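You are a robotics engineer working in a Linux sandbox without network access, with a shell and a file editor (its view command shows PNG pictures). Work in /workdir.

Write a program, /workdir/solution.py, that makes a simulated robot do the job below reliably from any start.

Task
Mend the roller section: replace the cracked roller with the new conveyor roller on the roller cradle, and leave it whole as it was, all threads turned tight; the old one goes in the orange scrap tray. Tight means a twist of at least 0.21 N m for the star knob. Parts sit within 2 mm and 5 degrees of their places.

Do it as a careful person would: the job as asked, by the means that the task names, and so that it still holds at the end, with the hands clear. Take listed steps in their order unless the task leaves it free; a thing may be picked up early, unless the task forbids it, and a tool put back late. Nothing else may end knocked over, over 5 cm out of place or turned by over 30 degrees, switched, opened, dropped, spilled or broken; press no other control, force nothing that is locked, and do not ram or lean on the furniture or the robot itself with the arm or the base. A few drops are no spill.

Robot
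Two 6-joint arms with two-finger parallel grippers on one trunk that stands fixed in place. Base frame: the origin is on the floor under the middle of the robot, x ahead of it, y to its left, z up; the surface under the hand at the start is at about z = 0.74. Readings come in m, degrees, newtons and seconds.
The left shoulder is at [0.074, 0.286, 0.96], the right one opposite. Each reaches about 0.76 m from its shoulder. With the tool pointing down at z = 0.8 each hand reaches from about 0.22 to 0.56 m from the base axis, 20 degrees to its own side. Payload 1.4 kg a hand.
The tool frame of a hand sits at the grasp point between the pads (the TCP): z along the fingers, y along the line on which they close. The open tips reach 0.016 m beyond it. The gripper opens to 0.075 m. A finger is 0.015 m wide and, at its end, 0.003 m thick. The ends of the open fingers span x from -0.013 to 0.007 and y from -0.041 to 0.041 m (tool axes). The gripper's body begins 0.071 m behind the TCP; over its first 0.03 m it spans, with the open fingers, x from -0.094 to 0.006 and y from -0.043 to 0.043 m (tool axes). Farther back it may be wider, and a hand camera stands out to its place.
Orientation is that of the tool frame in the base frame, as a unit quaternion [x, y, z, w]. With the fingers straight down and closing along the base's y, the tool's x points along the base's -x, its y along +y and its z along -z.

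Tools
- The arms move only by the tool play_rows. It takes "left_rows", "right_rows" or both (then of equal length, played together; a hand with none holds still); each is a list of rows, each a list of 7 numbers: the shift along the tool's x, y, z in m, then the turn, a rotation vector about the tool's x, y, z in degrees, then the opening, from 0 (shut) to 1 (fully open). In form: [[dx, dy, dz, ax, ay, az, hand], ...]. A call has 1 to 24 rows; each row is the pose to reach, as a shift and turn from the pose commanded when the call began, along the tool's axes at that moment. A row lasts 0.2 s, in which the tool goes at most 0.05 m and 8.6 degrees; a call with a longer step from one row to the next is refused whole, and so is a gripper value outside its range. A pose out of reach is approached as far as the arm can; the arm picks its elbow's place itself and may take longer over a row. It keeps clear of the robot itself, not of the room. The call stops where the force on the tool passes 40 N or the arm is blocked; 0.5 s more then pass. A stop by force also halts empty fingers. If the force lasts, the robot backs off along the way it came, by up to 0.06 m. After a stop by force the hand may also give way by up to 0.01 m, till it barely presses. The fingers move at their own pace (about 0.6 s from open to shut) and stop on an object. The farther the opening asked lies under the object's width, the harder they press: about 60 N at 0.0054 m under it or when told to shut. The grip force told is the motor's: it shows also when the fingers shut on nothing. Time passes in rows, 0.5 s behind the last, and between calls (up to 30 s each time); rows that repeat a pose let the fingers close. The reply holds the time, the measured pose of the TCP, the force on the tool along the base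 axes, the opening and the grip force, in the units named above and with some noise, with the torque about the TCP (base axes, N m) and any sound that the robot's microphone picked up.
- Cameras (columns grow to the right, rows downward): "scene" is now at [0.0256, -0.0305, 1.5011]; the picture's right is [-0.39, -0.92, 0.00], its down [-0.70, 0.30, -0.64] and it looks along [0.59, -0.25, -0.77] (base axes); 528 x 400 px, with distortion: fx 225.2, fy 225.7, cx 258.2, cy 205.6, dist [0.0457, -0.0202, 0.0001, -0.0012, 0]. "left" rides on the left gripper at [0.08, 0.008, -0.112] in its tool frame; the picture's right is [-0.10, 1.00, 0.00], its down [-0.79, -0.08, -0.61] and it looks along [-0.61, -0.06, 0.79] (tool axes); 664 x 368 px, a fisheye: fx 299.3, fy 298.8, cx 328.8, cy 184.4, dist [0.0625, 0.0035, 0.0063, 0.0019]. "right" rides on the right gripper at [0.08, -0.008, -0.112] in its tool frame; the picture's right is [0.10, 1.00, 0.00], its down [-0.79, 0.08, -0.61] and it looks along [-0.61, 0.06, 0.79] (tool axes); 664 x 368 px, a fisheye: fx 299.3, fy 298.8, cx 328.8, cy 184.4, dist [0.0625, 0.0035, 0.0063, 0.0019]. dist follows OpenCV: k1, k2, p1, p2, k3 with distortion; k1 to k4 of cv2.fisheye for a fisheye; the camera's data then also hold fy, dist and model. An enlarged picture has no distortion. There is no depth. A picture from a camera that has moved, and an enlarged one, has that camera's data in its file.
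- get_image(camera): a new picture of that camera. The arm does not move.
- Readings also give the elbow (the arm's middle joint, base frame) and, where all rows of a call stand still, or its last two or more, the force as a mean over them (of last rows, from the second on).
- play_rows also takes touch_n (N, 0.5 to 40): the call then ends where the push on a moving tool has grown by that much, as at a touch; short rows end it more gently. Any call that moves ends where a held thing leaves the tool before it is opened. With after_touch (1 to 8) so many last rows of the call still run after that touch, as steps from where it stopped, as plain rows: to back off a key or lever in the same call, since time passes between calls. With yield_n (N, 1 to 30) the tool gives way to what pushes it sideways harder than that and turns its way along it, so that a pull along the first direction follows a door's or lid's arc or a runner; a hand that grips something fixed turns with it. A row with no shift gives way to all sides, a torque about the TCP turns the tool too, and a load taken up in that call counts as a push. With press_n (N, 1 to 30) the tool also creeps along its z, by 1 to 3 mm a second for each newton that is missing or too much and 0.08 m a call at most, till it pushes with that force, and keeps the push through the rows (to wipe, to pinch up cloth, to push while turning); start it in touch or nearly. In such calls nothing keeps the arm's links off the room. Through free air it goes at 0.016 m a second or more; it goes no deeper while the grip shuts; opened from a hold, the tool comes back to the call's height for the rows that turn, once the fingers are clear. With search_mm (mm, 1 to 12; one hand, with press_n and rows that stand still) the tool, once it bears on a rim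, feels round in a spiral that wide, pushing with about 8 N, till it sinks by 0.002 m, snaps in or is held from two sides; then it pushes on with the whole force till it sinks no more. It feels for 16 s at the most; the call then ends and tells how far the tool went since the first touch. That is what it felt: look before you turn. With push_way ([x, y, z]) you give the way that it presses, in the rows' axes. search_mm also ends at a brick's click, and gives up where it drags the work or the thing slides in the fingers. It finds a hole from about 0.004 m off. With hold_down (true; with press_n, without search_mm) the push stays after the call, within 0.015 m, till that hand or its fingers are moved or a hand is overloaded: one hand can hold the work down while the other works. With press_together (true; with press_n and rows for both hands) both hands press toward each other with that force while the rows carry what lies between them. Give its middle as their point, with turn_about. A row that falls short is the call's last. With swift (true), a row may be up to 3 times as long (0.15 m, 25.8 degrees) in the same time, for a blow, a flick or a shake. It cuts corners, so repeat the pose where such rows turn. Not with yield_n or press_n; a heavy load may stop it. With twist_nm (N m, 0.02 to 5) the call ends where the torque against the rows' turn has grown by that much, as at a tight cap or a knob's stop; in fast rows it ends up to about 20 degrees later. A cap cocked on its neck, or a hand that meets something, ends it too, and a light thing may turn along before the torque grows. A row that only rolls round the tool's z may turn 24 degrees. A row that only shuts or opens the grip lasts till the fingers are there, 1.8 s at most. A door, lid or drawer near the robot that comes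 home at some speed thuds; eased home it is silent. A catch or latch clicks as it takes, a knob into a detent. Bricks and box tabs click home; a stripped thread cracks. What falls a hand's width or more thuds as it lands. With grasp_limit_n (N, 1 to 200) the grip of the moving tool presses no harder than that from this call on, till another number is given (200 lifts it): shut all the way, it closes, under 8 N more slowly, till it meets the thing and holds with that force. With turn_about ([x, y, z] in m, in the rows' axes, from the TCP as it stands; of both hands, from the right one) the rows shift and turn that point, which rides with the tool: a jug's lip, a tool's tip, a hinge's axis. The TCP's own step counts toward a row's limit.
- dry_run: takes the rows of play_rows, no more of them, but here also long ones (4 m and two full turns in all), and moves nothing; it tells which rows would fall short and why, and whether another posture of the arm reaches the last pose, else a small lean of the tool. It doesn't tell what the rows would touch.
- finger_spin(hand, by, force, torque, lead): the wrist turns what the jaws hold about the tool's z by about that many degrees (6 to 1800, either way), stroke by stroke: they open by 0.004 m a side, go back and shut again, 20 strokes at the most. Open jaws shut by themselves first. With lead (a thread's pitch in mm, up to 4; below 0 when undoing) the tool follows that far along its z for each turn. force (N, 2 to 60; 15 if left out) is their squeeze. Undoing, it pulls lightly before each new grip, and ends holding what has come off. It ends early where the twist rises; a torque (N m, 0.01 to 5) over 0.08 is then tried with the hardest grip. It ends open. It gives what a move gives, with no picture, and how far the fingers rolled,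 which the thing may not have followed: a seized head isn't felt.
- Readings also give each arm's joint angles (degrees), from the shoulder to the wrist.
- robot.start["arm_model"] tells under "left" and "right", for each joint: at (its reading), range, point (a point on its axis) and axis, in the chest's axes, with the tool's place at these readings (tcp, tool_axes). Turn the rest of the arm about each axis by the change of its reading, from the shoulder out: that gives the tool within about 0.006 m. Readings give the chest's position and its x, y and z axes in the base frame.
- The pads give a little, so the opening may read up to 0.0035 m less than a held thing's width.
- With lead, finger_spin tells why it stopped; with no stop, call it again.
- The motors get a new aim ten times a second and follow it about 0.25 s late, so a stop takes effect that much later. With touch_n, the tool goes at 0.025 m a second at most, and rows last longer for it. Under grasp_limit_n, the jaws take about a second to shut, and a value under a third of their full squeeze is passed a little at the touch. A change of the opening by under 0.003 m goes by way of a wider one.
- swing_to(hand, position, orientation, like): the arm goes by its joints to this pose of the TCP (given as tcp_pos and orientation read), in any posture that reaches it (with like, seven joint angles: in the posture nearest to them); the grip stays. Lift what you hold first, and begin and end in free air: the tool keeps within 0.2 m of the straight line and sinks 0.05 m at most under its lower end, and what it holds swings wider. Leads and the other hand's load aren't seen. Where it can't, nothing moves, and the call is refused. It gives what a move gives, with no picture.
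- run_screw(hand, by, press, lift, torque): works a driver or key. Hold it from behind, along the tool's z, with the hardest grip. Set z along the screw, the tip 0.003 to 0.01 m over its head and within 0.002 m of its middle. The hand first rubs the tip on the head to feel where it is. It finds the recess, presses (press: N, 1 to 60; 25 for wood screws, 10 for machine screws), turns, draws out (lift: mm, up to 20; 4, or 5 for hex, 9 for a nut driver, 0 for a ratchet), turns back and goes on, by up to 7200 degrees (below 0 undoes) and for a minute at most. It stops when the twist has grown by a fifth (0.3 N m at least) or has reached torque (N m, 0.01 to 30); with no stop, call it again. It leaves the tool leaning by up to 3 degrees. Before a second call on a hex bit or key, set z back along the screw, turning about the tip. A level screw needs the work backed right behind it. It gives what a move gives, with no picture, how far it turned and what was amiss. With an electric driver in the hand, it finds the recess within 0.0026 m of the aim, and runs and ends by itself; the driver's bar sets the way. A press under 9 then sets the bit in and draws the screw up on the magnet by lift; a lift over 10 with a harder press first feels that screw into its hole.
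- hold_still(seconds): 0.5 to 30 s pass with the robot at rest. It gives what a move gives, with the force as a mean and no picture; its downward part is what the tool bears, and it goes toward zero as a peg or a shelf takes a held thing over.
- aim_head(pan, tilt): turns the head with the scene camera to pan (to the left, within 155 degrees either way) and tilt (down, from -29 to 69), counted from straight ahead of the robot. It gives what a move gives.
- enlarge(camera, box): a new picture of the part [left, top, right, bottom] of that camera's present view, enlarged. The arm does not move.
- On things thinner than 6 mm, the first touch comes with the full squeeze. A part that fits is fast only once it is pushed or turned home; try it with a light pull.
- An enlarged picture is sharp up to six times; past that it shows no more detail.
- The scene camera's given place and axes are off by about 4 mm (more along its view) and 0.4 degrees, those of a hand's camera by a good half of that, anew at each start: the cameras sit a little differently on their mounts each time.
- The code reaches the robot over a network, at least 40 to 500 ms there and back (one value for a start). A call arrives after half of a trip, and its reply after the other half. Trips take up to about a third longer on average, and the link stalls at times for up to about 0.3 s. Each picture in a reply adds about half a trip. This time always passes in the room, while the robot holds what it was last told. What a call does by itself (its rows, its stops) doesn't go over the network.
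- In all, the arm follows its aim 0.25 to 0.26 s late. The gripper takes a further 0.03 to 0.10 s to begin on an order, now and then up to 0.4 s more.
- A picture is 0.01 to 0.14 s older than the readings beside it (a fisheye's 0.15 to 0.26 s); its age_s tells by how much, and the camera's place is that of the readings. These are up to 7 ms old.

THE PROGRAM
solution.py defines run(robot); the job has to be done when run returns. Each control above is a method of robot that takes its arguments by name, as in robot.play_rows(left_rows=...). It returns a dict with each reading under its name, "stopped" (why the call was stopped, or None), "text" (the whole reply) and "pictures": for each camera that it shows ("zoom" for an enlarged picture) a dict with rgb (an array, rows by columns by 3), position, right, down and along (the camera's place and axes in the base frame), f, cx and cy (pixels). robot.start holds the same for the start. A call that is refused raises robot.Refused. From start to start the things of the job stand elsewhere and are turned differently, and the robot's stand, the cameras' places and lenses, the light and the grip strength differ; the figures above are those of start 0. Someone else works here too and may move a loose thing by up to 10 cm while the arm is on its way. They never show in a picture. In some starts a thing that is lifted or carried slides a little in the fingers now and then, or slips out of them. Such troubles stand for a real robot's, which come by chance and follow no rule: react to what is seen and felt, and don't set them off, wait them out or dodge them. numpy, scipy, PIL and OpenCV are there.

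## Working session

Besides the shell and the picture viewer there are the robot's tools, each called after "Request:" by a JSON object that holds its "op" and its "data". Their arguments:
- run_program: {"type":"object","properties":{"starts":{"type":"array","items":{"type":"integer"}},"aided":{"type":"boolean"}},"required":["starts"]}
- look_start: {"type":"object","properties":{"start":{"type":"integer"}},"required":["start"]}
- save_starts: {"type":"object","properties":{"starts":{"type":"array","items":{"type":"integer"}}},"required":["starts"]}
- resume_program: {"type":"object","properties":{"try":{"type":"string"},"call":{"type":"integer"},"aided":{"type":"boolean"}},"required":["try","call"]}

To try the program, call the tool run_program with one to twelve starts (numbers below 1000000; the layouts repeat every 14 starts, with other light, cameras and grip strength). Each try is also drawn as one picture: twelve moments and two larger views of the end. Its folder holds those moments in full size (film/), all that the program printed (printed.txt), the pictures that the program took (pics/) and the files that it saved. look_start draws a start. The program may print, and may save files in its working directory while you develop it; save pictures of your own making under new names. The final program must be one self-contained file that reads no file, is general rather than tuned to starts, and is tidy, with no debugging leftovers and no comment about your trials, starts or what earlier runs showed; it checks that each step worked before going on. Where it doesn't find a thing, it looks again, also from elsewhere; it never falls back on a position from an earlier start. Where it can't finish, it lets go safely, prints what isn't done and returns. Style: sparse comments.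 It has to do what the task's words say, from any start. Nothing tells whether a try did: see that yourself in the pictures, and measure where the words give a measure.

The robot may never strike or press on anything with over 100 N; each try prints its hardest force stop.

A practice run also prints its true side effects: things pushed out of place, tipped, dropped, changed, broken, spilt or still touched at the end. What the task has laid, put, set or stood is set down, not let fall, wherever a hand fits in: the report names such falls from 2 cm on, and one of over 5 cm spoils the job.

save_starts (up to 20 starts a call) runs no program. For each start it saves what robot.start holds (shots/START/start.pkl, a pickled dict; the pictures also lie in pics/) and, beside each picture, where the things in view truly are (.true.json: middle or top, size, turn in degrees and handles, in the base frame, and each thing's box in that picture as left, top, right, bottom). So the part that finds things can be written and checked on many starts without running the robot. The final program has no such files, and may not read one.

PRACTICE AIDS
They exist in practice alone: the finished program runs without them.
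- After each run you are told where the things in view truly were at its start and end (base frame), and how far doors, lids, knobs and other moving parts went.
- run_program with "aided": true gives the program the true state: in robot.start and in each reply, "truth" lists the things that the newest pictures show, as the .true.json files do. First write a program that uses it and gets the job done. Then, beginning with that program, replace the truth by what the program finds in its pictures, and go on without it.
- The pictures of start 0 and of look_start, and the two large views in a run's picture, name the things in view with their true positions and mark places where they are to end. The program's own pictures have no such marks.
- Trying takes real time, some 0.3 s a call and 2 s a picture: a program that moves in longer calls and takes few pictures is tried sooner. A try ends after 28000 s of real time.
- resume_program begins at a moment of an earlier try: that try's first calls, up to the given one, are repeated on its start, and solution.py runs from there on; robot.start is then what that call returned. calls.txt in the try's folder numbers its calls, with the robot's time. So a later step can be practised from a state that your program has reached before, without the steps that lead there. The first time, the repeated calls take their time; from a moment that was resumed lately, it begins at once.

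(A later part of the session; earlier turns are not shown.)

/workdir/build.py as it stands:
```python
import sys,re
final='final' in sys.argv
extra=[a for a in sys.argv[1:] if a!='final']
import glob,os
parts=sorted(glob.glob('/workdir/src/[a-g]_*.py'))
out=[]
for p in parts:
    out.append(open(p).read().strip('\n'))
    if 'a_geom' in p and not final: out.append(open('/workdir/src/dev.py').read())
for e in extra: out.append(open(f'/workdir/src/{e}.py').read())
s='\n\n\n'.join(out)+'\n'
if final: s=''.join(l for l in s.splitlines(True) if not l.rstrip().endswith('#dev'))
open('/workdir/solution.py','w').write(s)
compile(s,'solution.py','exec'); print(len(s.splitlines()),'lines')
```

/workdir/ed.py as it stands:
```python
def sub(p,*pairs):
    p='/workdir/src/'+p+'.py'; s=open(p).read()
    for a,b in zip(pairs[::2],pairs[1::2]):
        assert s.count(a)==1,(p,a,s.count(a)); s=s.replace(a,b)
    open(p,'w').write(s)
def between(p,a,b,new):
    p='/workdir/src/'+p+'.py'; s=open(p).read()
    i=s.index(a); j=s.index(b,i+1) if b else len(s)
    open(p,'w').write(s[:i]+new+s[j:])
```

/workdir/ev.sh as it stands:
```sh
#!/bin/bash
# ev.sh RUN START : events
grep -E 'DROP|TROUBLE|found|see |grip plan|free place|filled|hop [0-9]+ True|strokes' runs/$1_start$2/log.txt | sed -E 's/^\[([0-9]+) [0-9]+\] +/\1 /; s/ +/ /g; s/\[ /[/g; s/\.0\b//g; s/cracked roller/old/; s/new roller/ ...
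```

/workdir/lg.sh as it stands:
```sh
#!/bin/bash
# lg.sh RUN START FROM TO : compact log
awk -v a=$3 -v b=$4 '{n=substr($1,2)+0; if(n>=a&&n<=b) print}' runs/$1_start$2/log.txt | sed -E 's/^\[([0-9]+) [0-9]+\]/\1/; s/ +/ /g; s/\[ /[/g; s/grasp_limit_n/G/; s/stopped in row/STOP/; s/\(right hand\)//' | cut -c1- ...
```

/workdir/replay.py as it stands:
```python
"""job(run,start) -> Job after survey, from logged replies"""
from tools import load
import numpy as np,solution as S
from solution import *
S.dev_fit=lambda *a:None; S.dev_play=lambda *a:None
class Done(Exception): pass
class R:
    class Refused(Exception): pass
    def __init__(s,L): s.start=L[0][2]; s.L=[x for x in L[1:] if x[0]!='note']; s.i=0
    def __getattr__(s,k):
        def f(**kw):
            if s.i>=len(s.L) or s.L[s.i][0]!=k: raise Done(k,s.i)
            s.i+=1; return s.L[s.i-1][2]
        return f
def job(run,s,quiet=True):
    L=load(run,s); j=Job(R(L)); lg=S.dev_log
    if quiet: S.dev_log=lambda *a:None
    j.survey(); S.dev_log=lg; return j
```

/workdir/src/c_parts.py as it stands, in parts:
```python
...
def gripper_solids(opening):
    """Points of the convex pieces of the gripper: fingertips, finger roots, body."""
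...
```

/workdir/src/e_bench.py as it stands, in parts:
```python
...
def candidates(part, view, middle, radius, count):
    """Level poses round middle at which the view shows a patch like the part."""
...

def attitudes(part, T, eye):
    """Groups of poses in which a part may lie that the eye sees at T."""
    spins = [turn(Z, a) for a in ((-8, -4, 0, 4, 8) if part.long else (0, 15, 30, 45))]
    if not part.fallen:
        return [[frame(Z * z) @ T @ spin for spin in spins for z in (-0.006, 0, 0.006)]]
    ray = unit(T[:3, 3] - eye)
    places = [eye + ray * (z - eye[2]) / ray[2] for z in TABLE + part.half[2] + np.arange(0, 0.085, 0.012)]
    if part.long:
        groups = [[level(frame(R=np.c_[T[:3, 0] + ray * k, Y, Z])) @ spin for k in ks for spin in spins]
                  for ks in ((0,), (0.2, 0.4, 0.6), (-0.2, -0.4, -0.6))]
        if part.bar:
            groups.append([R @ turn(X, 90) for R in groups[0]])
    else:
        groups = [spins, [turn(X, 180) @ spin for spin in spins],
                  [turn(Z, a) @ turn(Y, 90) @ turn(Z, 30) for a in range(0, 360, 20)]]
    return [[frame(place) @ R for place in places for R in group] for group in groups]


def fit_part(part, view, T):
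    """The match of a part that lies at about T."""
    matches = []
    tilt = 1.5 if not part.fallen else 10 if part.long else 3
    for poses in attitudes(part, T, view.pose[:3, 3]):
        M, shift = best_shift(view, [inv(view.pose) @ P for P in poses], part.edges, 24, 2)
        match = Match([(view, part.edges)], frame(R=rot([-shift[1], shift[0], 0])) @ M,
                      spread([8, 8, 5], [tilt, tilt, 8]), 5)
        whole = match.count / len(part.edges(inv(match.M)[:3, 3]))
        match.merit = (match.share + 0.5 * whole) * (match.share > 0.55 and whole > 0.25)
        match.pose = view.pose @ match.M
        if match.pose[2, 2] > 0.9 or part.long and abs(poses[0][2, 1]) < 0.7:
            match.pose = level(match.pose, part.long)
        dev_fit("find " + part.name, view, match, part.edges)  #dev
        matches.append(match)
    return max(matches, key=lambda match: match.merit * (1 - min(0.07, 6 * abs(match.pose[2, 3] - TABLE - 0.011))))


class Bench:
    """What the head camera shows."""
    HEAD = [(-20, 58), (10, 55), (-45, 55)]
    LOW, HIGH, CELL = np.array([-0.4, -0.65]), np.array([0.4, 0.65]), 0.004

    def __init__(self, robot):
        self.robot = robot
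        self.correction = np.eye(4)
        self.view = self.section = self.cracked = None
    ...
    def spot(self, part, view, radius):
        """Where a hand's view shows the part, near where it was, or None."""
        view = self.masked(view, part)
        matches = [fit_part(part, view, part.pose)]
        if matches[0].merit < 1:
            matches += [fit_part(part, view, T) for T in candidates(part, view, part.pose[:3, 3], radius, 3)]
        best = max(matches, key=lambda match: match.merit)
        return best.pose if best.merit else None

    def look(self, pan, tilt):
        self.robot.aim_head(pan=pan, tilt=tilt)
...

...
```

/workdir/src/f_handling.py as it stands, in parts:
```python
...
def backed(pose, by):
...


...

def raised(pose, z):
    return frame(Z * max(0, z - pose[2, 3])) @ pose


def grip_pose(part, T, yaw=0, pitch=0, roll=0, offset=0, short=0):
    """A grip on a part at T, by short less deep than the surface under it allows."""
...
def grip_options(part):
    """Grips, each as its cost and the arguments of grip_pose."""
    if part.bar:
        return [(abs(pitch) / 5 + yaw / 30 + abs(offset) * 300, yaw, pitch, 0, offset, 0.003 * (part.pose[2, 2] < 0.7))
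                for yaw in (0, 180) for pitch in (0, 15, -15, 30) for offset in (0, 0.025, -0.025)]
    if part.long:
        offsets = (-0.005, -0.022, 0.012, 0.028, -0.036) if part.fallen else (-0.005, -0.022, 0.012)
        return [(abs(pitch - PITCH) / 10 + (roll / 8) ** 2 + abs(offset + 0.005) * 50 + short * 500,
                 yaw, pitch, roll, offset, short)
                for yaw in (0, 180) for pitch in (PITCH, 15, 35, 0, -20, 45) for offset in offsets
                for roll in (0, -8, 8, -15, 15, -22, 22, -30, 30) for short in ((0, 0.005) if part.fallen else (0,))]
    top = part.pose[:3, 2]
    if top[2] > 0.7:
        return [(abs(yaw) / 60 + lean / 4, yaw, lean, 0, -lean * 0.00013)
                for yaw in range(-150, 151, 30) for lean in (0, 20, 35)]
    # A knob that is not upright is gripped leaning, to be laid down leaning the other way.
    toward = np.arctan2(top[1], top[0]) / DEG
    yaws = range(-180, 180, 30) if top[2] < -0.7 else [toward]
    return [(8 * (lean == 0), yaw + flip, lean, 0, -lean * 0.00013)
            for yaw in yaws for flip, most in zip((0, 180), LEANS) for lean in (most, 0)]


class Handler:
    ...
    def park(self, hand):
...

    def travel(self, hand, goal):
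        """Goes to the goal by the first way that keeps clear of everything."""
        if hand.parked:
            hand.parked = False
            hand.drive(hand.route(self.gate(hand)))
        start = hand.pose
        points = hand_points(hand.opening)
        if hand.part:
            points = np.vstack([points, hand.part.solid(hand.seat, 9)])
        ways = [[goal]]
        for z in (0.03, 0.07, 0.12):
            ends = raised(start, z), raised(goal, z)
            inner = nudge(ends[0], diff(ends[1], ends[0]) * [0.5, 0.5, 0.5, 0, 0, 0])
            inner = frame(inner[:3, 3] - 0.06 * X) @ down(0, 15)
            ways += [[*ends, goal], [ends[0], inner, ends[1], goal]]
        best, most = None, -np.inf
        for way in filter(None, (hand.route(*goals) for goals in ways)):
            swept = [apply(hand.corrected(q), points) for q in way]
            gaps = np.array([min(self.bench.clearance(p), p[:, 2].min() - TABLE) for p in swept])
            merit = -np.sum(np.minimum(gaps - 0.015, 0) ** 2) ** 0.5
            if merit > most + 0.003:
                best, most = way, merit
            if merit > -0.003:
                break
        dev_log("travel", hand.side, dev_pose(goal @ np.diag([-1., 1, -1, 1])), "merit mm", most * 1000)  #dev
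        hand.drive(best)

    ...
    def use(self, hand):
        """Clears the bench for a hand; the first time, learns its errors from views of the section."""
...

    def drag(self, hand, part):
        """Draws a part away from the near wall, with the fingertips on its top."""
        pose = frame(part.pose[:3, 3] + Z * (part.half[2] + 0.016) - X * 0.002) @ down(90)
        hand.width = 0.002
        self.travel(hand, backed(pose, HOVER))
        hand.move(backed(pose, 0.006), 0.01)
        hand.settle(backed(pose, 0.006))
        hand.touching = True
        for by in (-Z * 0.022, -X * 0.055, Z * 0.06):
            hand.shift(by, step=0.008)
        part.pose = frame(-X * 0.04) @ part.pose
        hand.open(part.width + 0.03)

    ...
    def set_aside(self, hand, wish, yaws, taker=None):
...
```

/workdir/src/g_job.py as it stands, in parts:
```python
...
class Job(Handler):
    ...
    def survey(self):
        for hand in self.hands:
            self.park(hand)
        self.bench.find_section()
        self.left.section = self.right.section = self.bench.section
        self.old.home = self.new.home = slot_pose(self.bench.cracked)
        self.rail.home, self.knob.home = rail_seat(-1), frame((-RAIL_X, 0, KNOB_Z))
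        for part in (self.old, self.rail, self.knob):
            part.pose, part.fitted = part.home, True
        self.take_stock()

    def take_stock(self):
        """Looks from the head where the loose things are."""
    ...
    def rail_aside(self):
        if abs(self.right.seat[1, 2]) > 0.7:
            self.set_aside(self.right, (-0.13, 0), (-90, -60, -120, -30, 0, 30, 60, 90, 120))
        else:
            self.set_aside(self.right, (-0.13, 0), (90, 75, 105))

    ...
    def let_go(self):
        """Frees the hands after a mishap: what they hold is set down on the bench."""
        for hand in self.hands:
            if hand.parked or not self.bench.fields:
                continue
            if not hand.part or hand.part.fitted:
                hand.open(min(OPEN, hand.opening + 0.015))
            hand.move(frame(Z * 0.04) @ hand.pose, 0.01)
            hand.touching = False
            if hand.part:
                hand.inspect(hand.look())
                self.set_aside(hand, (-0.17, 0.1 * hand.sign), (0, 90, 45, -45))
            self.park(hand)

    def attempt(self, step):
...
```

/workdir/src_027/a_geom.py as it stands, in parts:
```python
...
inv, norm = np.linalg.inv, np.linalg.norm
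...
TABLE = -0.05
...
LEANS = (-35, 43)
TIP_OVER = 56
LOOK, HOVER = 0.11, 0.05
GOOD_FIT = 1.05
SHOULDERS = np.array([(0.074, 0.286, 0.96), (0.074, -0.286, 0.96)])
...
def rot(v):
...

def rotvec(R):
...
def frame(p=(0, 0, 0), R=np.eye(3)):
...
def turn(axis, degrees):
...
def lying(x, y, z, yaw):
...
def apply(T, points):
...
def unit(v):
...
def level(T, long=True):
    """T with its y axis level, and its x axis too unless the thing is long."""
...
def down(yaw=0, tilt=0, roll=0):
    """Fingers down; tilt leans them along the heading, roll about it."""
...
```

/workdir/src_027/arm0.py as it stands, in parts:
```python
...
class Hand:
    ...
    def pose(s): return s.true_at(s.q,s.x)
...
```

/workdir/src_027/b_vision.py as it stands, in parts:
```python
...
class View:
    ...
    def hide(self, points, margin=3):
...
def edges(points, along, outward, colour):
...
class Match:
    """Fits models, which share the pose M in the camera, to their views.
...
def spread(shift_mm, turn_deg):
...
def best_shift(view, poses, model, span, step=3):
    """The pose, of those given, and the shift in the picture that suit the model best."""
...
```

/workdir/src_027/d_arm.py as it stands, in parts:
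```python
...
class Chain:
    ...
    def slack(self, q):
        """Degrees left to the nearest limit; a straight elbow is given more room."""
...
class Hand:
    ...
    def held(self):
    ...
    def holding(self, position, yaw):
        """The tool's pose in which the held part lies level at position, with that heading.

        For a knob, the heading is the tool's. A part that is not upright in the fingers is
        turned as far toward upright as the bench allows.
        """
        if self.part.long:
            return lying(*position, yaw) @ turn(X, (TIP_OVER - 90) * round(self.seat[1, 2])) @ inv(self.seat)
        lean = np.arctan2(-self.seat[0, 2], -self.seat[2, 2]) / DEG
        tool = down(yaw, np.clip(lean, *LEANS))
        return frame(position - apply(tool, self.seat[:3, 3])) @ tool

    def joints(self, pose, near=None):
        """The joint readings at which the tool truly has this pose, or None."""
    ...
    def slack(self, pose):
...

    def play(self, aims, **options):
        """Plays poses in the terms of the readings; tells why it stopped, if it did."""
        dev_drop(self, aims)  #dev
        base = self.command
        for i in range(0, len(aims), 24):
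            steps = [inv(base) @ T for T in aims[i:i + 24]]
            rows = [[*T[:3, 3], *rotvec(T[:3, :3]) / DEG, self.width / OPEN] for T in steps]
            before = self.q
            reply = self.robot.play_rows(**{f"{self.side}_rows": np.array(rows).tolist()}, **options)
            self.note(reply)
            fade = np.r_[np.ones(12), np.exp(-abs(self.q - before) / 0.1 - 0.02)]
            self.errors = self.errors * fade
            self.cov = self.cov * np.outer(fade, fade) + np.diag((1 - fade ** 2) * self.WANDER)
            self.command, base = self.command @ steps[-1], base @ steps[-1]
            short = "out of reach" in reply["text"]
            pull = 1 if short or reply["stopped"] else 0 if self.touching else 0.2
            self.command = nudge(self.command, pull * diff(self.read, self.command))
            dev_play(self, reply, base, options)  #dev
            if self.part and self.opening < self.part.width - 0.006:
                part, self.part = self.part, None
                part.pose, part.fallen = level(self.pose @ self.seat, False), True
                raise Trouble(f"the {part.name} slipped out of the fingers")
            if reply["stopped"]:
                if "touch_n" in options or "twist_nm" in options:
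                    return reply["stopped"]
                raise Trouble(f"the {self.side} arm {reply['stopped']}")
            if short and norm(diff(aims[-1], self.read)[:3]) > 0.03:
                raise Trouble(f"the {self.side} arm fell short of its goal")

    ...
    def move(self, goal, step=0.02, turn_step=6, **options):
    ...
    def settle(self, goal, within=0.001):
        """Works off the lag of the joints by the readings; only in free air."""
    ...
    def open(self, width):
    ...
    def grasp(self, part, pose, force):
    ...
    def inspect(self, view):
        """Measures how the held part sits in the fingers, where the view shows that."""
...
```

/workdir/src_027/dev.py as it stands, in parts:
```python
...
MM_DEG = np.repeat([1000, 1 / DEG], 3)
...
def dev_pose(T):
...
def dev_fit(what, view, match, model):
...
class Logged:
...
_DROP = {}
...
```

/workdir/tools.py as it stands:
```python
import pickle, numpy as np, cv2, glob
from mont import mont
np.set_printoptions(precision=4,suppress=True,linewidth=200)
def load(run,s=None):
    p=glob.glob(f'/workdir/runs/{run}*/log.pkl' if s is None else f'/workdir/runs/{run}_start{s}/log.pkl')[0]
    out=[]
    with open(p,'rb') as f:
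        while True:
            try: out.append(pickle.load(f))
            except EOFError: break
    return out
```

View /workdir/pics/a.png

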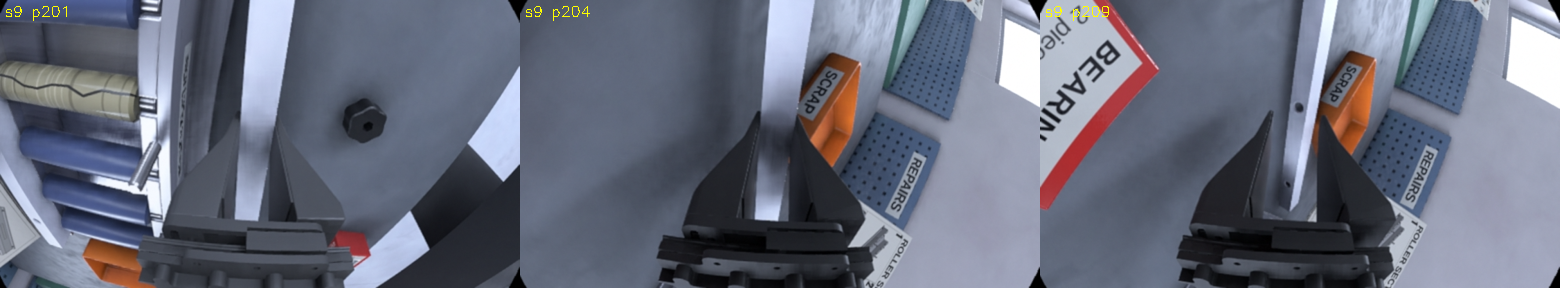

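```bash
cd /workdir; cat > t31.py <<'E'
from replay import *
j=job('028',9)
R,L=j.right,j.left
for x in (0.34,0.38,0.42):
  for z in (0.9,0.95):
    for y in (-0.05,0,0.05):
        out=[]
        for h in (R,L):
            P=inv(h.section)@frame((x,y,z))@down(0,0,-45*h.sign)
            out.append([round(h.slack(Q)) for Q in (P,backed(P,.08),frame(X*.06)@P,frame(-X*.06)@P)])
        print(x,y,z,out,P[:3,2].round(2))
E
python3 t31.py
```

```text
0.34 -0.05 0.9 [[47, 41, 46, 46], [53, 50, 51, 56]] [ 0.0 -0.7 -0.7]
0.34 0 0.9 [[50, 47, 48, 50], [50, 47, 48, 50]] [ 0.0 -0.7 -0.7]
0.34 0.05 0.9 [[53, 50, 51, 56], [47, 41, 46, 46]] [ 0.0 -0.7 -0.7]
0.34 -0.05 0.95 [[47, 30, 43, 49], [53, 43, 50, 56]] [ 0.0 -0.7 -0.7]
0.34 0 0.95 [[50, 37, 47, 52], [50, 37, 48, 52]] [ 0.0 -0.7 -0.7]
0.34 0.05 0.95 [[53, 43, 50, 56], [47, 30, 43, 49]] [ 0.0 -0.7 -0.7]
0.38 -0.05 0.9 [[46, 37, 46, 48], [51, 48, 50, 54]] [ 0.0 -0.7 -0.7]
0.38 0 0.9 [[49, 44, 47, 51], [49, 44, 48, 51]] [ 0.0 -0.7 -0.7]
0.38 0.05 0.9 [[51, 48, 50, 54], [46, 37, 46, 48]] [ 0.0 -0.7 -0.7]
0.38 -0.05 0.95 [[46, 26, 37, 48], [51, 38, 42, 54]] [ 0.0 -0.7 -0.7]
0.38 0 0.95 [[49, 33, 40, 51], [49, 33, 40, 51]] [ 0.0 -0.7 -0.7]
0.38 0.05 0.95 [[51, 38, 42, 54], [46, 26, 37, 48]] [ 0.0 -0.7 -0.7]
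0.42 -0.05 0.9 [[46, 32, 38, 47], [50, 42, 34, 52]] [ 0.0 -0.7 -0.7]
0.42 0 0.9 [[48, 38, 41, 49], [48, 38, 41, 49]] [ 0.0 -0.7 -0.7]
0.42 0.05 0.9 [[50, 42, 34, 52], [46, 32, 38, 47]] [ 0.0 -0.7 -0.7]
0.42 -0.05 0.95 [[40, 21, 28, 47], [46, 31, 22, 52]] [ 0.0 -0.7 -0.7]
0.42 0 0.95 [[44, 27, 31, 49], [44, 27, 31, 49]] [ 0.0 -0.7 -0.7]
0.42 0.05 0.95 [[46, 31, 23, 52], [40, 21, 28, 47]] [ 0.0 -0.7 -0.7]
```

```bash
cd /workdir; cat > t31.py <<'E'
from replay import *
j=job('028',6)
h=j.right
print(np.degrees(h.chain.low),np.degrees(h.chain.high))
P=frame((.1,-.231,.0096))@down(-88,24,-4)
for P in (P,frame((.104,-.279,-.005))@down(-103.7,26.4,-7.7)):
  print(dev_pose(P@np.diag([-1.,1,-1,1])))
  for z in (0,.03,.07):
    for by in (0,.03,.06,.1):
        Q=frame((-by,0,0))@raised(P,z); q=h.joints(Q)
        print(z,by,round(h.slack(Q)),None if q is None else np.degrees(q).round(),end=' | ')
    print()
E
python3 t31.py
```

```text
[-148.0  -88.0    2.0  -88.0    2.0 -118.0] [173.0 118.0 175.0  88.0 178.0 118.0]
[ 100.0 -231.0    9.6] y-86.2 p23.9 r-4.0
0 0 -1 None | 0 0.03 -1 None | 0 0.06 19 [ -6.0  64.0  47.0  69.0 114.0  82.0] | 0 0.1 30 [ -6.0  52.0  70.0  58.0 114.0  81.0] | 
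0.03 0 -1 None | 0.03 0.03 -1 None | 0.03 0.06 15 [ -6.0  64.0  43.0  73.0 114.0  82.0] | 0.03 0.1 26 [ -6.0  51.0  68.0  62.0 114.0  81.0] | 
0.07 0 -1 None | 0.07 0.03 -1 None | 0.07 0.06 5 [ -6.0  64.0  33.0  83.0 114.0  82.0] | 0.07 0.1 19 [ -6.0  49.0  62.0  69.0 114.0  81.0] | 
[ 104.0 -279.0   -5.0] y-99.9 p26.1 r-7.7
0 0 -1 None | 0 0.03 -1 None | 0 0.06 -1 None | 0 0.1 12 [-11.0  66.0  47.0  76.0 116.0  93.0] | 
0.03 0 -1 None | 0.03 0.03 -1 None | 0.03 0.06 -1 None | 0.03 0.1 7 [-11.0  64.0  43.0  81.0 116.0  93.0] | 
0.07 0 -1 None | 0.07 0.03 -1 None | 0.07 0.06 -1 None | 0.07 0.1 -1 None | 
```

```bash
cd /workdir; python3 - <<'E'
from ed import *
sub('a_geom','TIP_OVER = 56\n','')
sub('d_arm','''        For a knob, the heading is the tool's. A part that is not upright in the fingers is
        turned as far toward upright as the bench allows.
''','''        For a knob, the heading is the tool's, and one that is not upright in the fingers is
        turned as far toward upright as the bench allows.
''',
'turn(X, (TIP_OVER - 90) * round(self.seat[1, 2]))','turn(X, -90 * round(self.seat[1, 2]))',
'''    def play(self, aims, **options):''','''    def raised(self, pose, z):
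        """The pose raised to that height, and drawn in as far as the arm's reach asks."""
        shoulder = apply(inv(self.section), SHOULDERS[int(self.sign < 0)])
        inward = unit((shoulder - pose[:3, 3]) * [1, 1, 0])
        poses = [frame(Z * max(0, z - pose[2, 3]) + inward * by) @ pose for by in (0, 0.025, 0.05, 0.075, 0.1)]
        return next((P for P in poses if self.slack(P) > 3), pose)

    def play(self, aims, **options):''')
sub('f_handling','''def raised(pose, z):
    return frame(Z * max(0, z - pose[2, 3])) @ pose


''','',
'ends = raised(start, z), raised(goal, z)','ends = hand.raised(start, z), hand.raised(goal, z)',
'''        return [(abs(pitch) / 5 + yaw / 30 + abs(offset) * 300, yaw, pitch, 0, offset, 0.003 * (part.pose[2, 2] < 0.7))
                for yaw in (0, 180) for pitch in (0, 15, -15, 30) for offset in (0, 0.025, -0.025)]''',
'''        best_offset = 0.025 * (part.pose[2, 2] < 0.7)
        return [(abs(pitch) / 5 + yaw / 30 + abs(abs(offset) - best_offset) * 300, yaw, pitch, 0, offset)
                for yaw in (0, 180) for pitch in (0, 15, -15, 30) for offset in (0, 0.025, -0.025)]''',
'''    def drag(self, hand, part):''','''    def turn_over(self, giver, taker):
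        """Passes a rail that is held on its side to the other hand, which takes it upright."""
        rail = giver.part
        meeting = inv(giver.section) @ frame((0.38, 0, 0.91))
        self.travel(giver, meeting @ turn(X, -45 * giver.sign) @ turn(X, 90 * round(giver.seat[1, 2]))
                    @ turn(Z, 180 * (giver.seat[0, 0] > 0)) @ inv(giver.seat))
        rail.pose = frame(giver.held[:3, 3], (meeting @ turn(X, -45 * taker.sign))[:3, :3])
        held_at = apply(inv(rail.pose), giver.pose[:3, 3])[0]
        grip = frame((held_at - np.copysign(0.06, held_at), 0, 0.01)) @ down()
        taker.width = 0.055
        self.travel(taker, backed(rail.pose @ grip, 0.07))
        view = taker.look()
        for points in gripper_solids(giver.opening):
            view.hide(apply(giver.pose, points), 15)
        match = fit_part(rail, view, rail.pose, rail.pose)
        if match.merit:
            rail.pose = match.pose
        taker.move(rail.pose @ grip, 0.01)
        taker.settle(rail.pose @ grip, 0.002)
        taker.grasp(rail, rail.pose, 60)
        giver.open(0.055)
        giver.move(backed(giver.pose, 0.07))
        self.park(giver)
        taker.touching = False
        taker.inspect(taker.look())

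    def drag(self, hand, part):''')
sub('g_job','''        if abs(self.right.seat[1, 2]) > 0.7:
            self.set_aside(self.right, (-0.13, 0), (-90, -60, -120, -30, 0, 30, 60, 90, 120))
''','''        if abs(self.right.seat[1, 2]) > 0.7:
            self.turn_over(self.right, self.left)
            self.set_aside(self.left, (-0.13, 0.12), (-90, -75, -105, 90, -60), self.right)
''',
'''            part.pose, part.fitted = part.home, True
        self.take_stock()
''','''            part.pose, part.fitted = part.home, True
        self.take_stock()
        self.use(self.left)
''',
'''        for hand in self.hands:
            if hand.parked or not self.bench.fields:''','''        for hand in sorted(self.hands, key=lambda hand: bool(hand.part)):
            if hand.parked or not self.bench.fields:''',
'hand.move(frame(Z * 0.04) @ hand.pose, 0.01)','hand.move(hand.raised(hand.pose, hand.pose[2, 3] + 0.04), 0.01)')
between('e_bench','def attitudes(','class Bench:','''def attitudes(part, T, eye):
    """Groups of poses in which a part may lie that the eye sees at T."""
    spins = [turn(Z, a) for a in ((-8, -4, 0, 4, 8) if part.long else (0, 15, 30, 45))]
    if not part.fallen:
        return [[frame(Z * z) @ T @ spin for spin in spins for z in (-0.006, 0, 0.006)]]
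    ray = unit(T[:3, 3] - eye)
    places = [eye + ray * (z - eye[2]) / ray[2] for z in TABLE + part.half[2] + np.arange(0, 0.085, 0.012)]
    if part.long:
        flat, *pitched = ([level(frame(R=np.c_[T[:3, 0] + ray * k, Y, Z])) @ spin for k in ks for spin in spins]
                          for ks in ((0,), (0.2, 0.4, 0.6), (-0.2, -0.4, -0.6)))
        resting = [flat, [R @ turn(X, 90) for R in flat]] if part.bar else [flat]
    else:
        pitched = []
        resting = [spins, [turn(X, 180) @ spin for spin in spins],
                   [turn(Z, a) @ turn(Y, 90) @ turn(Z, 30) for a in range(0, 360, 20)]]
    groups = [(group, where) for group in resting for where in (places[:1], places[1:])]
    groups += [(group, places) for group in pitched]
    return [[frame(place) @ R for place in where for R in group] for group, where in groups]


def fit_part(part, view, T, before=None):
    """The match of a part that lies at about T; with no end in sight, it keeps its place lengthwise."""
    matches = []
    tilt = 1.5 if not part.fallen else 10 if part.long else 3
    for poses in attitudes(part, T, view.pose[:3, 3]):
        M, shift = best_shift(view, [inv(view.pose) @ P for P in poses], part.edges, 24, 2)
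        match = Match([(view, part.edges)], frame(R=rot([-shift[1], shift[0], 0])) @ M,
                      spread([8, 8, 5], [tilt, tilt, 8]), 5)
        whole = match.count / len(part.edges(inv(match.M)[:3, 3]))
        match.merit = (match.share + 0.5 * whole) * (match.share > 0.55 and whole > 0.25)
        match.pose = view.pose @ match.M
        if match.merit and part.bar and before is not None and match.cov[0, 0] > 0.002 ** 2:
            match.pose = match.pose @ frame(X * (inv(match.pose) @ before)[0, 3])
        if match.pose[2, 2] > 0.9 or part.long and not part.bar:
            match.pose = level(match.pose, part.long)
        dev_fit("find " + part.name, view, match, part.edges)  #dev
        matches.append(match)
    return max(matches, key=lambda match: match.merit * (1 - min(0.07, 6 * abs(match.pose[2, 3] - TABLE - 0.011))))


''')
sub('e_bench','''        matches = [fit_part(part, view, part.pose)]
        if matches[0].merit < 1:
            matches += [fit_part(part, view, T) for T in candidates(part, view, part.pose[:3, 3], radius, 3)]''',
'''        matches = [fit_part(part, view, part.pose, part.pose)]
        if matches[0].merit < 1:
            found = candidates(part, view, part.pose[:3, 3], radius, 3)
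            matches += [fit_part(part, view, T, T) for T in found]''')
E
python3 build.py; cat > t32.py <<'E'
from replay import *
import pickle
L=load('028',9)
j=job('028',9); b=j.bench; r=j.rail; r.fallen=True; r.fitted=False
notes={}
for x in L:
    if x[0]=='note' and x[1]=='fit' and 'find guide' in x[2][1]: notes[x[2][2]]=x[2]
calls=[x for x in L[1:] if x[0]!='note']
r.pose=lying(-.1161,.0031,-.041,97.7)@turn(X,90)
for n in (139,141,143,145,162,164,190,192):
    pic=list(calls[n-1][2]['pictures'].values())[0]; v=View(pic); v.pose=notes[n][6]; v.mask=np.unpackbits(notes[n][7])[:v.mask.size].reshape(v.mask.shape)
    m=fit_part(r,v,r.pose,r.pose); print(n,dev_pose(m.pose),round(m.merit,2),np.sqrt(np.diag(m.cov))*MM_DEG)
E
python3 t32.py
```

```text
1802 linesTraceback (most recent call last):
  File "/workdir/t32.py", line 4, in <module>
    j=job('028',9); b=j.bench; r=j.rail; r.fallen=True; r.fitted=False
  File "/workdir/replay.py", line 18, in job
    j.survey(); S.dev_log=lg; return j
    ~~~~~~~~^^
  File "/workdir/solution.py", line 1437, in survey
    self.use(self.left)
    ~~~~~~~~^^^^^^^^^^^
  File "/workdir/solution.py", line 1197, in use
    self.travel(hand, pose)
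    ~~~~~~~~~~~^^^^^^^^^^^^
  File "/workdir/solution.py", line 1160, in travel
    hand.drive(best)
    ~~~~~~~~~~^^^^^^
  File "/workdir/solution.py", line 760, in drive
    self.play([self.chain.forward(q)[0] for q in way])
    ~~~~~~~~~^^^^^^^^^^^^^^^^^^^^^^^^^^^^^^^^^^^^^^^^^
  File "/workdir/solution.py", line 673, in play
    reply = self.robot.play_rows(**{f"{self.side}_rows": np.array(rows).tolist()}, **options)
  File "/workdir/replay.py", line 12, in f
    if s.i>=len(s.L) or s.L[s.i][0]!=k: raise Done(k,s.i)
                                        ^^^^^^^^^^^^^^^^^
replay.Done: ('play_rows', 15)
```

```bash
cd /workdir; sed -i 's/    j.survey(); S.dev_log=lg; return j/    j.use=lambda h:None; j.survey(); del j.use; S.dev_log=lg; return j/' replay.py; python3 t32.py
```

```text
139 [-118.7    2.7  -40.8] y98.0 p0.5 r87.9 1.31 [3.7 2.2 1.2 8.1 0.1 1.6]
141 [-116.5    3.0  -38.1] y98.1 p0.2 r75.0 1.35 [4.8 3.4 1.1 2.5 0.3 0.8]
143 [-118.3    2.8  -42.9] y98.1 p0.3 r89.6 1.34 [8.0 1.7 1.4 9.4 0.1 1.0]
145 [-118.6    2.8  -43.2] y98.1 p0.4 r89.5 1.33 [8.0 1.8 1.4 9.4 0.1 1.0]
162 [-118.8    2.7  -41.5] y98.0 p0.3 r88.7 1.31 [3.5 2.1 1.3 8.7 0.1 1.6]
164 [-116.7    3.0  -37.2] y98.0 p0.3 r75.6 1.35 [4.9 3.4 1.1 2.4 0.3 0.9]
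190 [-118.6    2.8  -42.4] y98.0 p0.5 r88.0 1.31 [3.3 1.4 1.3 8.5 0.1 1.0]
192 [-118.8    2.7  -40.4] y98.0 p0.0 r89.3 1.34 [5.5 4.1 0.3 1.7 0.1 1.0]
```

```bash
cd /workdir; python3 - <<'E'
from ed import *
between('f_handling','        meeting = inv(giver.section)','        held_at = ','''        self.travel(giver, inv(giver.section) @ frame((0.38, 0, 0.91)) @ down(0, 0, -45 * giver.sign))
        x, z = giver.held[:3, 0] * np.sign(giver.held[0, 0]), -giver.sign * giver.pose[:3, 1]
        rail.pose, rail.fallen = frame(giver.held[:3, 3], rot(rotvec(np.c_[x, np.cross(z, x), z]))), False
''')
E
cat > src/x10.py <<'E'
def run(robot):
    robot = Logged(robot)
    rng = np.random.default_rng(int(robot.start["pictures"]["scene"]["rgb"].sum()))
    job = Job(robot)
    def inject(step, name, low, high):
        f = getattr(job, step); todo = [rng.uniform(low, high)]
        def g():
            if todo: _DROP[name] = [todo.pop()]
            f(); _DROP.pop(name, None)
        setattr(job, step, g)
    inject("take_rail_off", "guide rail", 0.055, 0.085)
    for step in (job.survey, job.take_knob_off, job.take_rail_off):
        job.attempt(step)
    job.let_go()
E
python3 build.py x10
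```

```text
1818 lines
```

Request:
{"op": "run_program", "data": {"starts": [9,1,3,5], "aided": true}}

```text
start 9: the program ran to its end; ended at 366 s after 203 calls; force stops 0; side effects: none; picture: runs/029_start9/film.png
truly, at the start (base frame, m): conveyor roller middle [0.515, 0.027, 0.785], turned -90.0 degrees; conveyor roller middle [0.515, -0.024, 0.785], turned -90.0 degrees; conveyor roller middle [0.515, -0.075, 0.785], turned -90.0 degrees; conveyor roller middle [0.4, -0.311, 0.752], turned 59.0 degrees; conveyor roller middle [0.515, -0.176, 0.785], turned -90.0 degrees; conveyor roller middle [0.515, -0.227, 0.785], turned -90.0 degrees; guide rail middle [0.455, -0.1, 0.8], turned -90.0 degrees; guide rail middle [0.575, -0.1, 0.8], turned -90.0 degrees; star knob middle [0.455, -0.1, 0.82], turned -90.0 degrees; star knob middle [0.575, -0.1, 0.82], turned -90.0 degrees; cracked roller middle [0.515, -0.125, 0.785], turned -90.0 degrees; orange scrap tray top [0.515, 0.21, 0.744], turned -90.0 degrees; bearing box middle [0.24, 0.06, 0.757], turned -95.0 degrees; photo eye box middle [0.28, -0.36, 0.755], turned -98.0 degrees; scrap tray middle [0.515, 0.21, 0.757], turned -90.0 degrees; roller cradle middle [0.515, -0.4, 0.749], turned -90.0 degrees
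truly, at the end (base frame, m): conveyor roller middle [0.515, 0.027, 0.785], turned -90.0 degrees; conveyor roller middle [0.515, -0.024, 0.785], turned -90.0 degrees; conveyor roller middle [0.515, -0.075, 0.785], turned -90.0 degrees; conveyor roller middle [0.4, -0.311, 0.752], turned 59.0 degrees; conveyor roller middle [0.515, -0.176, 0.785], turned -90.0 degrees; conveyor roller middle [0.515, -0.227, 0.785], turned -90.0 degrees; guide rail middle [0.376, -0.067, 0.75], turned 90.0 degrees; guide rail middle [0.575, -0.1, 0.8], turned -90.0 degrees; star knob middle [0.318, -0.125, 0.75], turned -71.0 degrees; star knob middle [0.575, -0.1, 0.82], turned -90.0 degrees; cracked roller middle [0.515, -0.125, 0.785], turned -90.0 degrees; orange scrap tray top [0.515, 0.21, 0.744], turned -90.0 degrees; photo eye box middle [0.28, -0.36, 0.755], turned -98.0 degrees

start 1: the program ran to its end; ended at 406 s after 211 calls; force stops 0; side effects: none; picture: runs/029_start1/film.png
truly, at the start (base frame, m): conveyor roller middle [0.515, -0.023, 0.785], turned -90.0 degrees; conveyor roller middle [0.515, -0.074, 0.785], turned -90.0 degrees; conveyor roller middle [0.515, -0.125, 0.785], turned -90.0 degrees; conveyor roller middle [0.662, -0.376, 0.752], turned -171.0 degrees; conveyor roller middle [0.515, -0.226, 0.785], turned -90.0 degrees; conveyor roller middle [0.515, -0.277, 0.785], turned -90.0 degrees; guide rail middle [0.455, -0.15, 0.8], turned -90.0 degrees; guide rail middle [0.575, -0.15, 0.8], turned -90.0 degrees; star knob middle [0.455, -0.15, 0.82], turned -90.0 degrees; star knob middle [0.575, -0.15, 0.82], turned -90.0 degrees; cracked roller middle [0.515, -0.175, 0.785], turned -90.0 degrees; orange scrap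 tray top [0.515, 0.16, 0.744], turned -90.0 degrees; bearing box middle [0.24, 0.01, 0.757], turned -95.0 degrees; photo eye box middle [0.28, -0.41, 0.755], turned -98.0 degrees; scrap tray middle [0.515, 0.16, 0.757], turned -90.0 degrees; roller cradle middle [0.515, -0.45, 0.749], turned -90.0 degrees
truly, at the end (base frame, m): conveyor roller middle [0.515, -0.023, 0.785], turned -90.0 degrees; conveyor roller middle [0.515, -0.074, 0.785], turned -90.0 degrees; conveyor roller middle [0.515, -0.125, 0.785], turned -90.0 degrees; conveyor roller middle [0.662, -0.376, 0.752], turned -171.0 degrees; conveyor roller middle [0.515, -0.226, 0.785], turned -90.0 degrees; conveyor roller middle [0.515, -0.277, 0.785], turned -90.0 degrees; guide rail middle [0.379, -0.148, 0.75], turned 90.0 degrees; guide rail middle [0.575, -0.15, 0.8], turned -90.0 degrees; star knob middle [0.314, -0.178, 0.75], turned -72.0 degrees; star knob middle [0.575, -0.15, 0.82], turned -90.0 degrees; cracked roller middle [0.515, -0.175, 0.785], turned -90.0 degrees; orange scrap tray top [0.515, 0.16, 0.744], turned -90.0 degrees; photo eye box middle [0.28, -0.41, 0.755], turned -98.0 degrees

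start 3: the program ran to its end; ended at 367 s after 201 calls; force stops 0; side effects: none; picture: runs/029_start3/film.png
truly, at the start (base frame, m): conveyor roller middle [0.515, -0.073, 0.785], turned -90.0 degrees; conveyor roller middle [0.515, -0.124, 0.785], turned -90.0 degrees; conveyor roller middle [0.515, -0.175, 0.785], turned -90.0 degrees; conveyor roller middle [0.522, -0.602, 0.752], turned -45.0 degrees; conveyor roller middle [0.515, -0.276, 0.785], turned -90.0 degrees; conveyor roller middle [0.515, -0.327, 0.785], turned -90.0 degrees; guide rail middle [0.455, -0.2, 0.8], turned -90.0 degrees; guide rail middle [0.575, -0.2, 0.8], turned -90.0 degrees; star knob middle [0.455, -0.2, 0.82], turned -90.0 degrees; star knob middle [0.575, -0.2, 0.82], turned -90.0 degrees; cracked roller middle [0.515, -0.225, 0.785], turned -90.0 degrees; orange scrap tray top [0.515, 0.11, 0.744], turned -90.0 degrees; bearing box middle [0.24, -0.04, 0.757], turned -95.0 degrees; photo eye box middle [0.28, -0.46, 0.755], turned -98.0 degrees; scrap tray middle [0.515, 0.11, 0.757], turned -90.0 degrees; roller cradle middle [0.515, -0.5, 0.749], turned -90.0 degrees
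truly, at the end (base frame, m): conveyor roller middle [0.515, -0.073, 0.785], turned -90.0 degrees; conveyor roller middle [0.515, -0.124, 0.785], turned -90.0 degrees; conveyor roller middle [0.515, -0.175, 0.785], turned -90.0 degrees; conveyor roller middle [0.522, -0.602, 0.752], turned -45.0 degrees; conveyor roller middle [0.515, -0.276, 0.785], turned -90.0 degrees; conveyor roller middle [0.515, -0.327, 0.785], turned -90.0 degrees; guide rail middle [0.376, -0.18, 0.75], turned 90.0 degrees; guide rail middle [0.575, -0.2, 0.8], turned -90.0 degrees; star knob middle [0.317, -0.231, 0.75], turned -68.0 degrees; star knob middle [0.575, -0.2, 0.82], turned -90.0 degrees; cracked roller middle [0.515, -0.225, 0.785], turned -90.0 degrees; orange scrap tray top [0.515, 0.11, 0.744], turned -90.0 degrees; photo eye box middle [0.28, -0.46, 0.755], turned -98.0 degrees

start 5: the program ran to its end; ended at 372 s after 210 calls; force stops 0; side effects: none; picture: runs/029_start5/film.png
truly, at the start (base frame, m): conveyor roller middle [0.515, 0.027, 0.785], turned -90.0 degrees; conveyor roller middle [0.515, -0.024, 0.785], turned -90.0 degrees; conveyor roller middle [0.515, -0.075, 0.785], turned -90.0 degrees; conveyor roller middle [0.328, -0.141, 0.752], turned 19.0 degrees; conveyor roller middle [0.515, -0.176, 0.785], turned -90.0 degrees; conveyor roller middle [0.515, -0.227, 0.785], turned -90.0 degrees; guide rail middle [0.455, -0.1, 0.8], turned -90.0 degrees; guide rail middle [0.575, -0.1, 0.8], turned -90.0 degrees; star knob middle [0.455, -0.1, 0.82], turned -90.0 degrees; star knob middle [0.575, -0.1, 0.82], turned -90.0 degrees; cracked roller middle [0.515, -0.125, 0.785], turned -90.0 degrees; orange scrap tray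 top [0.515, 0.21, 0.744], turned -90.0 degrees; bearing box middle [0.24, 0.06, 0.757], turned -95.0 degrees; photo eye box middle [0.28, -0.36, 0.755], turned -98.0 degrees; scrap tray middle [0.515, 0.21, 0.757], turned -90.0 degrees; roller cradle middle [0.515, -0.4, 0.749], turned -90.0 degrees
truly, at the end (base frame, m): conveyor roller middle [0.515, 0.027, 0.785], turned -90.0 degrees; conveyor roller middle [0.515, -0.024, 0.785], turned -90.0 degrees; conveyor roller middle [0.515, -0.075, 0.785], turned -90.0 degrees; conveyor roller middle [0.328, -0.141, 0.752], turned 19.0 degrees; conveyor roller middle [0.515, -0.176, 0.785], turned -90.0 degrees; conveyor roller middle [0.515, -0.227, 0.785], turned -90.0 degrees; guide rail middle [0.384, -0.098, 0.75], turned 90.0 degrees; guide rail middle [0.575, -0.1, 0.8], turned -90.0 degrees; star knob middle [0.308, -0.028, 0.75], turned -69.0 degrees; star knob middle [0.575, -0.1, 0.82], turned -90.0 degrees; cracked roller middle [0.515, -0.125, 0.785], turned -90.0 degrees; orange scrap tray top [0.515, 0.21, 0.744], turned -90.0 degrees; photo eye box middle [0.28, -0.36, 0.755], turned -98.0 degrees
```

```bash
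cd /workdir; for s in 9 1 3 5; do echo "== $s"; ./ev.sh 029 $s 130 | grep -E "DROP|TROUBLE|found rail|free place" | cut -c1-90; done; n=$(grep -m1 -n "r45\|r44\|r-45" runs/029_start9/log.txt | cut -d[ -f2 | cut -d' ' -f1); ./lg.sh 029 9 $n $((n+22)) 135 | grep -v "fit#.*find.* 0\.[0-5]"
```

```text
== 9
132 DROP rail [-78.4 0.5 57.1] y89.8 p-0 r0.1
134 TROUBLE the rail slipped out of the fingers
144 found rail [-159.1 0 -38.9] y90.8 p1.1 r88.5 up -0.02 True 1.40
170 free place rail 1.22 [-140 150 -40] -90
192 free place rail 1.92 [-140 30 -40] 90
== 1
136 DROP rail [-92.6 1.3 54.2] y90.1 p-0.1 r0.1
138 TROUBLE the rail slipped out of the fingers
148 found rail [-169.2 0.6 -40.7] y91.7 p0.1 r88.6 up -0.03 True 1.38
178 free place rail 0.95 [-140 150 -40] -90
200 free place rail 0.83 [-140 0 -40] 90
== 3
133 DROP rail [-61.1 0.6 56.8] y90.1 p0.2 r-0.3
135 TROUBLE the rail slipped out of the fingers
145 found rail [-139.9 25.3 -38.4] y97.2 p1 r88.5 up -0.02 True 1.44
169 free place rail 1.53 [-140 170 -40] -90
190 free place rail 0.89 [-140 20 -40] 90
== 5
136 DROP rail [-71.7 -0.1 58.2] y89.8 p0 r0.1
138 TROUBLE the rail slipped out of the fingers
148 found rail [-100.6 -2.7 -39.6] y90.9 p1.1 r88.4 up -0.02 True 1.41
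174 free place rail 0.74 [-130 120 -40] -90
199 free place rail 3.60 [-130 0 -40] 90
158 fit#49 inspect guide rail 1.00/48
158 slid [-0.0 -0.1 -0.7 -0.0 1.6 0.3]
158 travel right [-138.4 107.9 114.9] y0.2 p0.0 r45.0 merit mm -0.00
159 r [-139.0 105.4 106.8] y0.6 p-0.6 r43.8 lag [-0.4 -1.9 -8.5 -1.3 0.5 0.3] F [-0.1 0.9 -1.1] Mz -0.03 w 19.6/26 
160 l [-210.8 488.5 163.6] y20.1 p-0.2 r-0.0 lag [-1.3 0.7 -1.2 -0.1 0.2 -0.1] F [-0.1 -0.1 0.3] Mz -0.02 w 55.2/0 
160 travel left [-199.2 168.9 156.1] y1.1 p-1.2 r-46.2 merit mm -0.00
161 l [-198.8 169.6 156.9] y1.1 p-0.9 r-45.9 lag [0.4 0.8 0.7 0.3 -0.2 0.0] F [0.4 0.0 0.8] Mz 0.03 w 55.2/0 
162 fit#50 find guide rail 0.73/92
163 l [-199.8 120.0 103.8] y0.1 p-0.7 r-46.3 lag [-1.3 -0.3 1.6 -0.1 -0.1 0.2] F [1.1 -0.2 -0.1] Mz -0.03 w 55.2/0 
164 l [-199.5 120.4 102.5] y0.1 p-0.8 r-46.2 lag [-1.0 0.1 0.3 0.0 0.1 0.2] F [-0.6 0.0 0.2] Mz -0.01 w 55.2/0 
165 l [-198.8 120.3 101.8] y-0.0 p-0.9 r-46.3 lag [-0.2 -0.0 -0.5 -0.1 0.1 0.0] F [-0.5 1.1 0.3] Mz -0.01 w 17.0/51 G=60 
166 r [-138.1 105.6 107.8] y0.5 p-0.5 r44.0 lag [0.6 -1.4 -5.8 -0.9 0.3 0.2] F [0.6 1.1 -0.1] Mz -0.03 w 54.9/0 
167 r [-137.3 57.1 155.5] y0.5 p-0.9 r44.0 lag [-0.1 0.1 -2.6 0.1 0.5 -0.0] F [-0.6 0.4 -1.0] Mz 0.00 w 54.9/0 
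167 travel right [-207.3 -272.3 164.9] y-19.8 p0.0 r0.0 merit mm -0.00
168 r [-207.0 -271.6 164.0] y-19.9 p-0.2 r0.5 lag [0.4 0.7 -0.8 0.5 0.0 -0.1] F [0.5 0.0 -0.4] Mz 0.02 w 54.9/0 
169 r [-396.9 -492.4 183.7] y-74.9 p-0.2 r-0.1 lag [-0.3 0.4 -1.2 0.1 0.1 -0.1] F [-0.1 -0.8 0.7] Mz 0.01 w 54.9/0 
170 fit#51 inspect guide rail 0.70/38
170 slid [-1.8 -0.1 -1.9 -0.0 -0.3 0.3]
170 free place guide rail 1.22 [-140.0 150.0 -40.0] -90
170 travel left [-140.1 186.8 -2.0] y-89.7 p-0.3 r-0.0 merit mm -0.00
171 l [-140.2 186.7 -2.9] y-89.4 p-0.3 r-0.3 lag [-0.2 -0.1 -0.9 -0.1 0.3 0.3] F [0.0 -0.9 0.0] Mz -0.01 w 17.0/51 
172 fit#52 inspect guide rail 0.85/45
172 slid [0.1 -0.1 -0.1 -0.0 -0.0 0.0]
173 l [-140.9 187.2 -23.9] y-89.4 p-0.3 r-0.3 lag [-0.8 0.4 0.2 -0.1 0.3 0.3] F [-0.2 -0.6 0.9] Mz 0.02 w 17.0/51 
174 l [-139.8 185.5 -31.1] y-89.4 p-0.1 r-0.2 lag [0.7 -1.6 14.8 -0.3 0.1 0.2] F [0.6 -0.3 0.3] Mz 0.02 w 17.0/51 touch_n=3 STOP 4 (lef
175 l [-139.8 186.2 -31.2] y-89.6 p-0.3 r-0.1 lag [-0.0 0.7 -0.1 0.2 -0.1 -0.2] F [-0.6 0.2 -0.1] Mz 0.01 w 30.1/0 
176 l [-141.6 186.3 16.2] y-89.9 p-0.7 r-0.4 lag [-2.0 0.9 -2.6 0.6 0.3 -0.5] F [0.6 -0.1 0.1] Mz -0.01 w 30.1/0 
177 fit#53 sight 0.64/162
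177 news [-4.3 0.3 -1.5 0.6 -1.1 0.6] chi2 10
177 fit#54 find guide rail 0.97/150
177 see guide rail [-140.5 151.4 -41.0] y-90.0 p0.0 r0.0 up 1.00
177 grip plan right guide rail 6.00 [180 0 0 0] gap 19.98 slack 24.13
177 travel left [-209.6 487.7 164.9] y20.2 p0.0 r0.0 merit mm -0.00
178 l [-207.6 489.0 164.8] y19.8 p0.1 r0.2 lag [1.8 1.2 -0.3 0.2 -0.0 -0.5] F [-0.2 0.3 0.4] Mz -0.05 w 30.1/0 
179 l [-400.1 707.4 186.1] y75.0 p0.4 r0.0 lag [0.1 0.3 1.1 0.4 -0.1 -0.1] F [0.0 -0.2 0.8] Mz 0.02 w 30.1/0 
180 r [-396.7 -492.3 183.7] y-74.8 p-0.3 r0.1 lag [-0.0 0.4 -0.9 0.3 -0.0 0.1] F [-0.4 1.0 -1.4] Mz 0.02 w 48.6/0 
180 grip plan right guide rail 6.00 [180 0 0 0] gap 19.98 slack 24.13
```

```bash
cd /workdir; python3 build.py x9
```

```text
1821 lines
```

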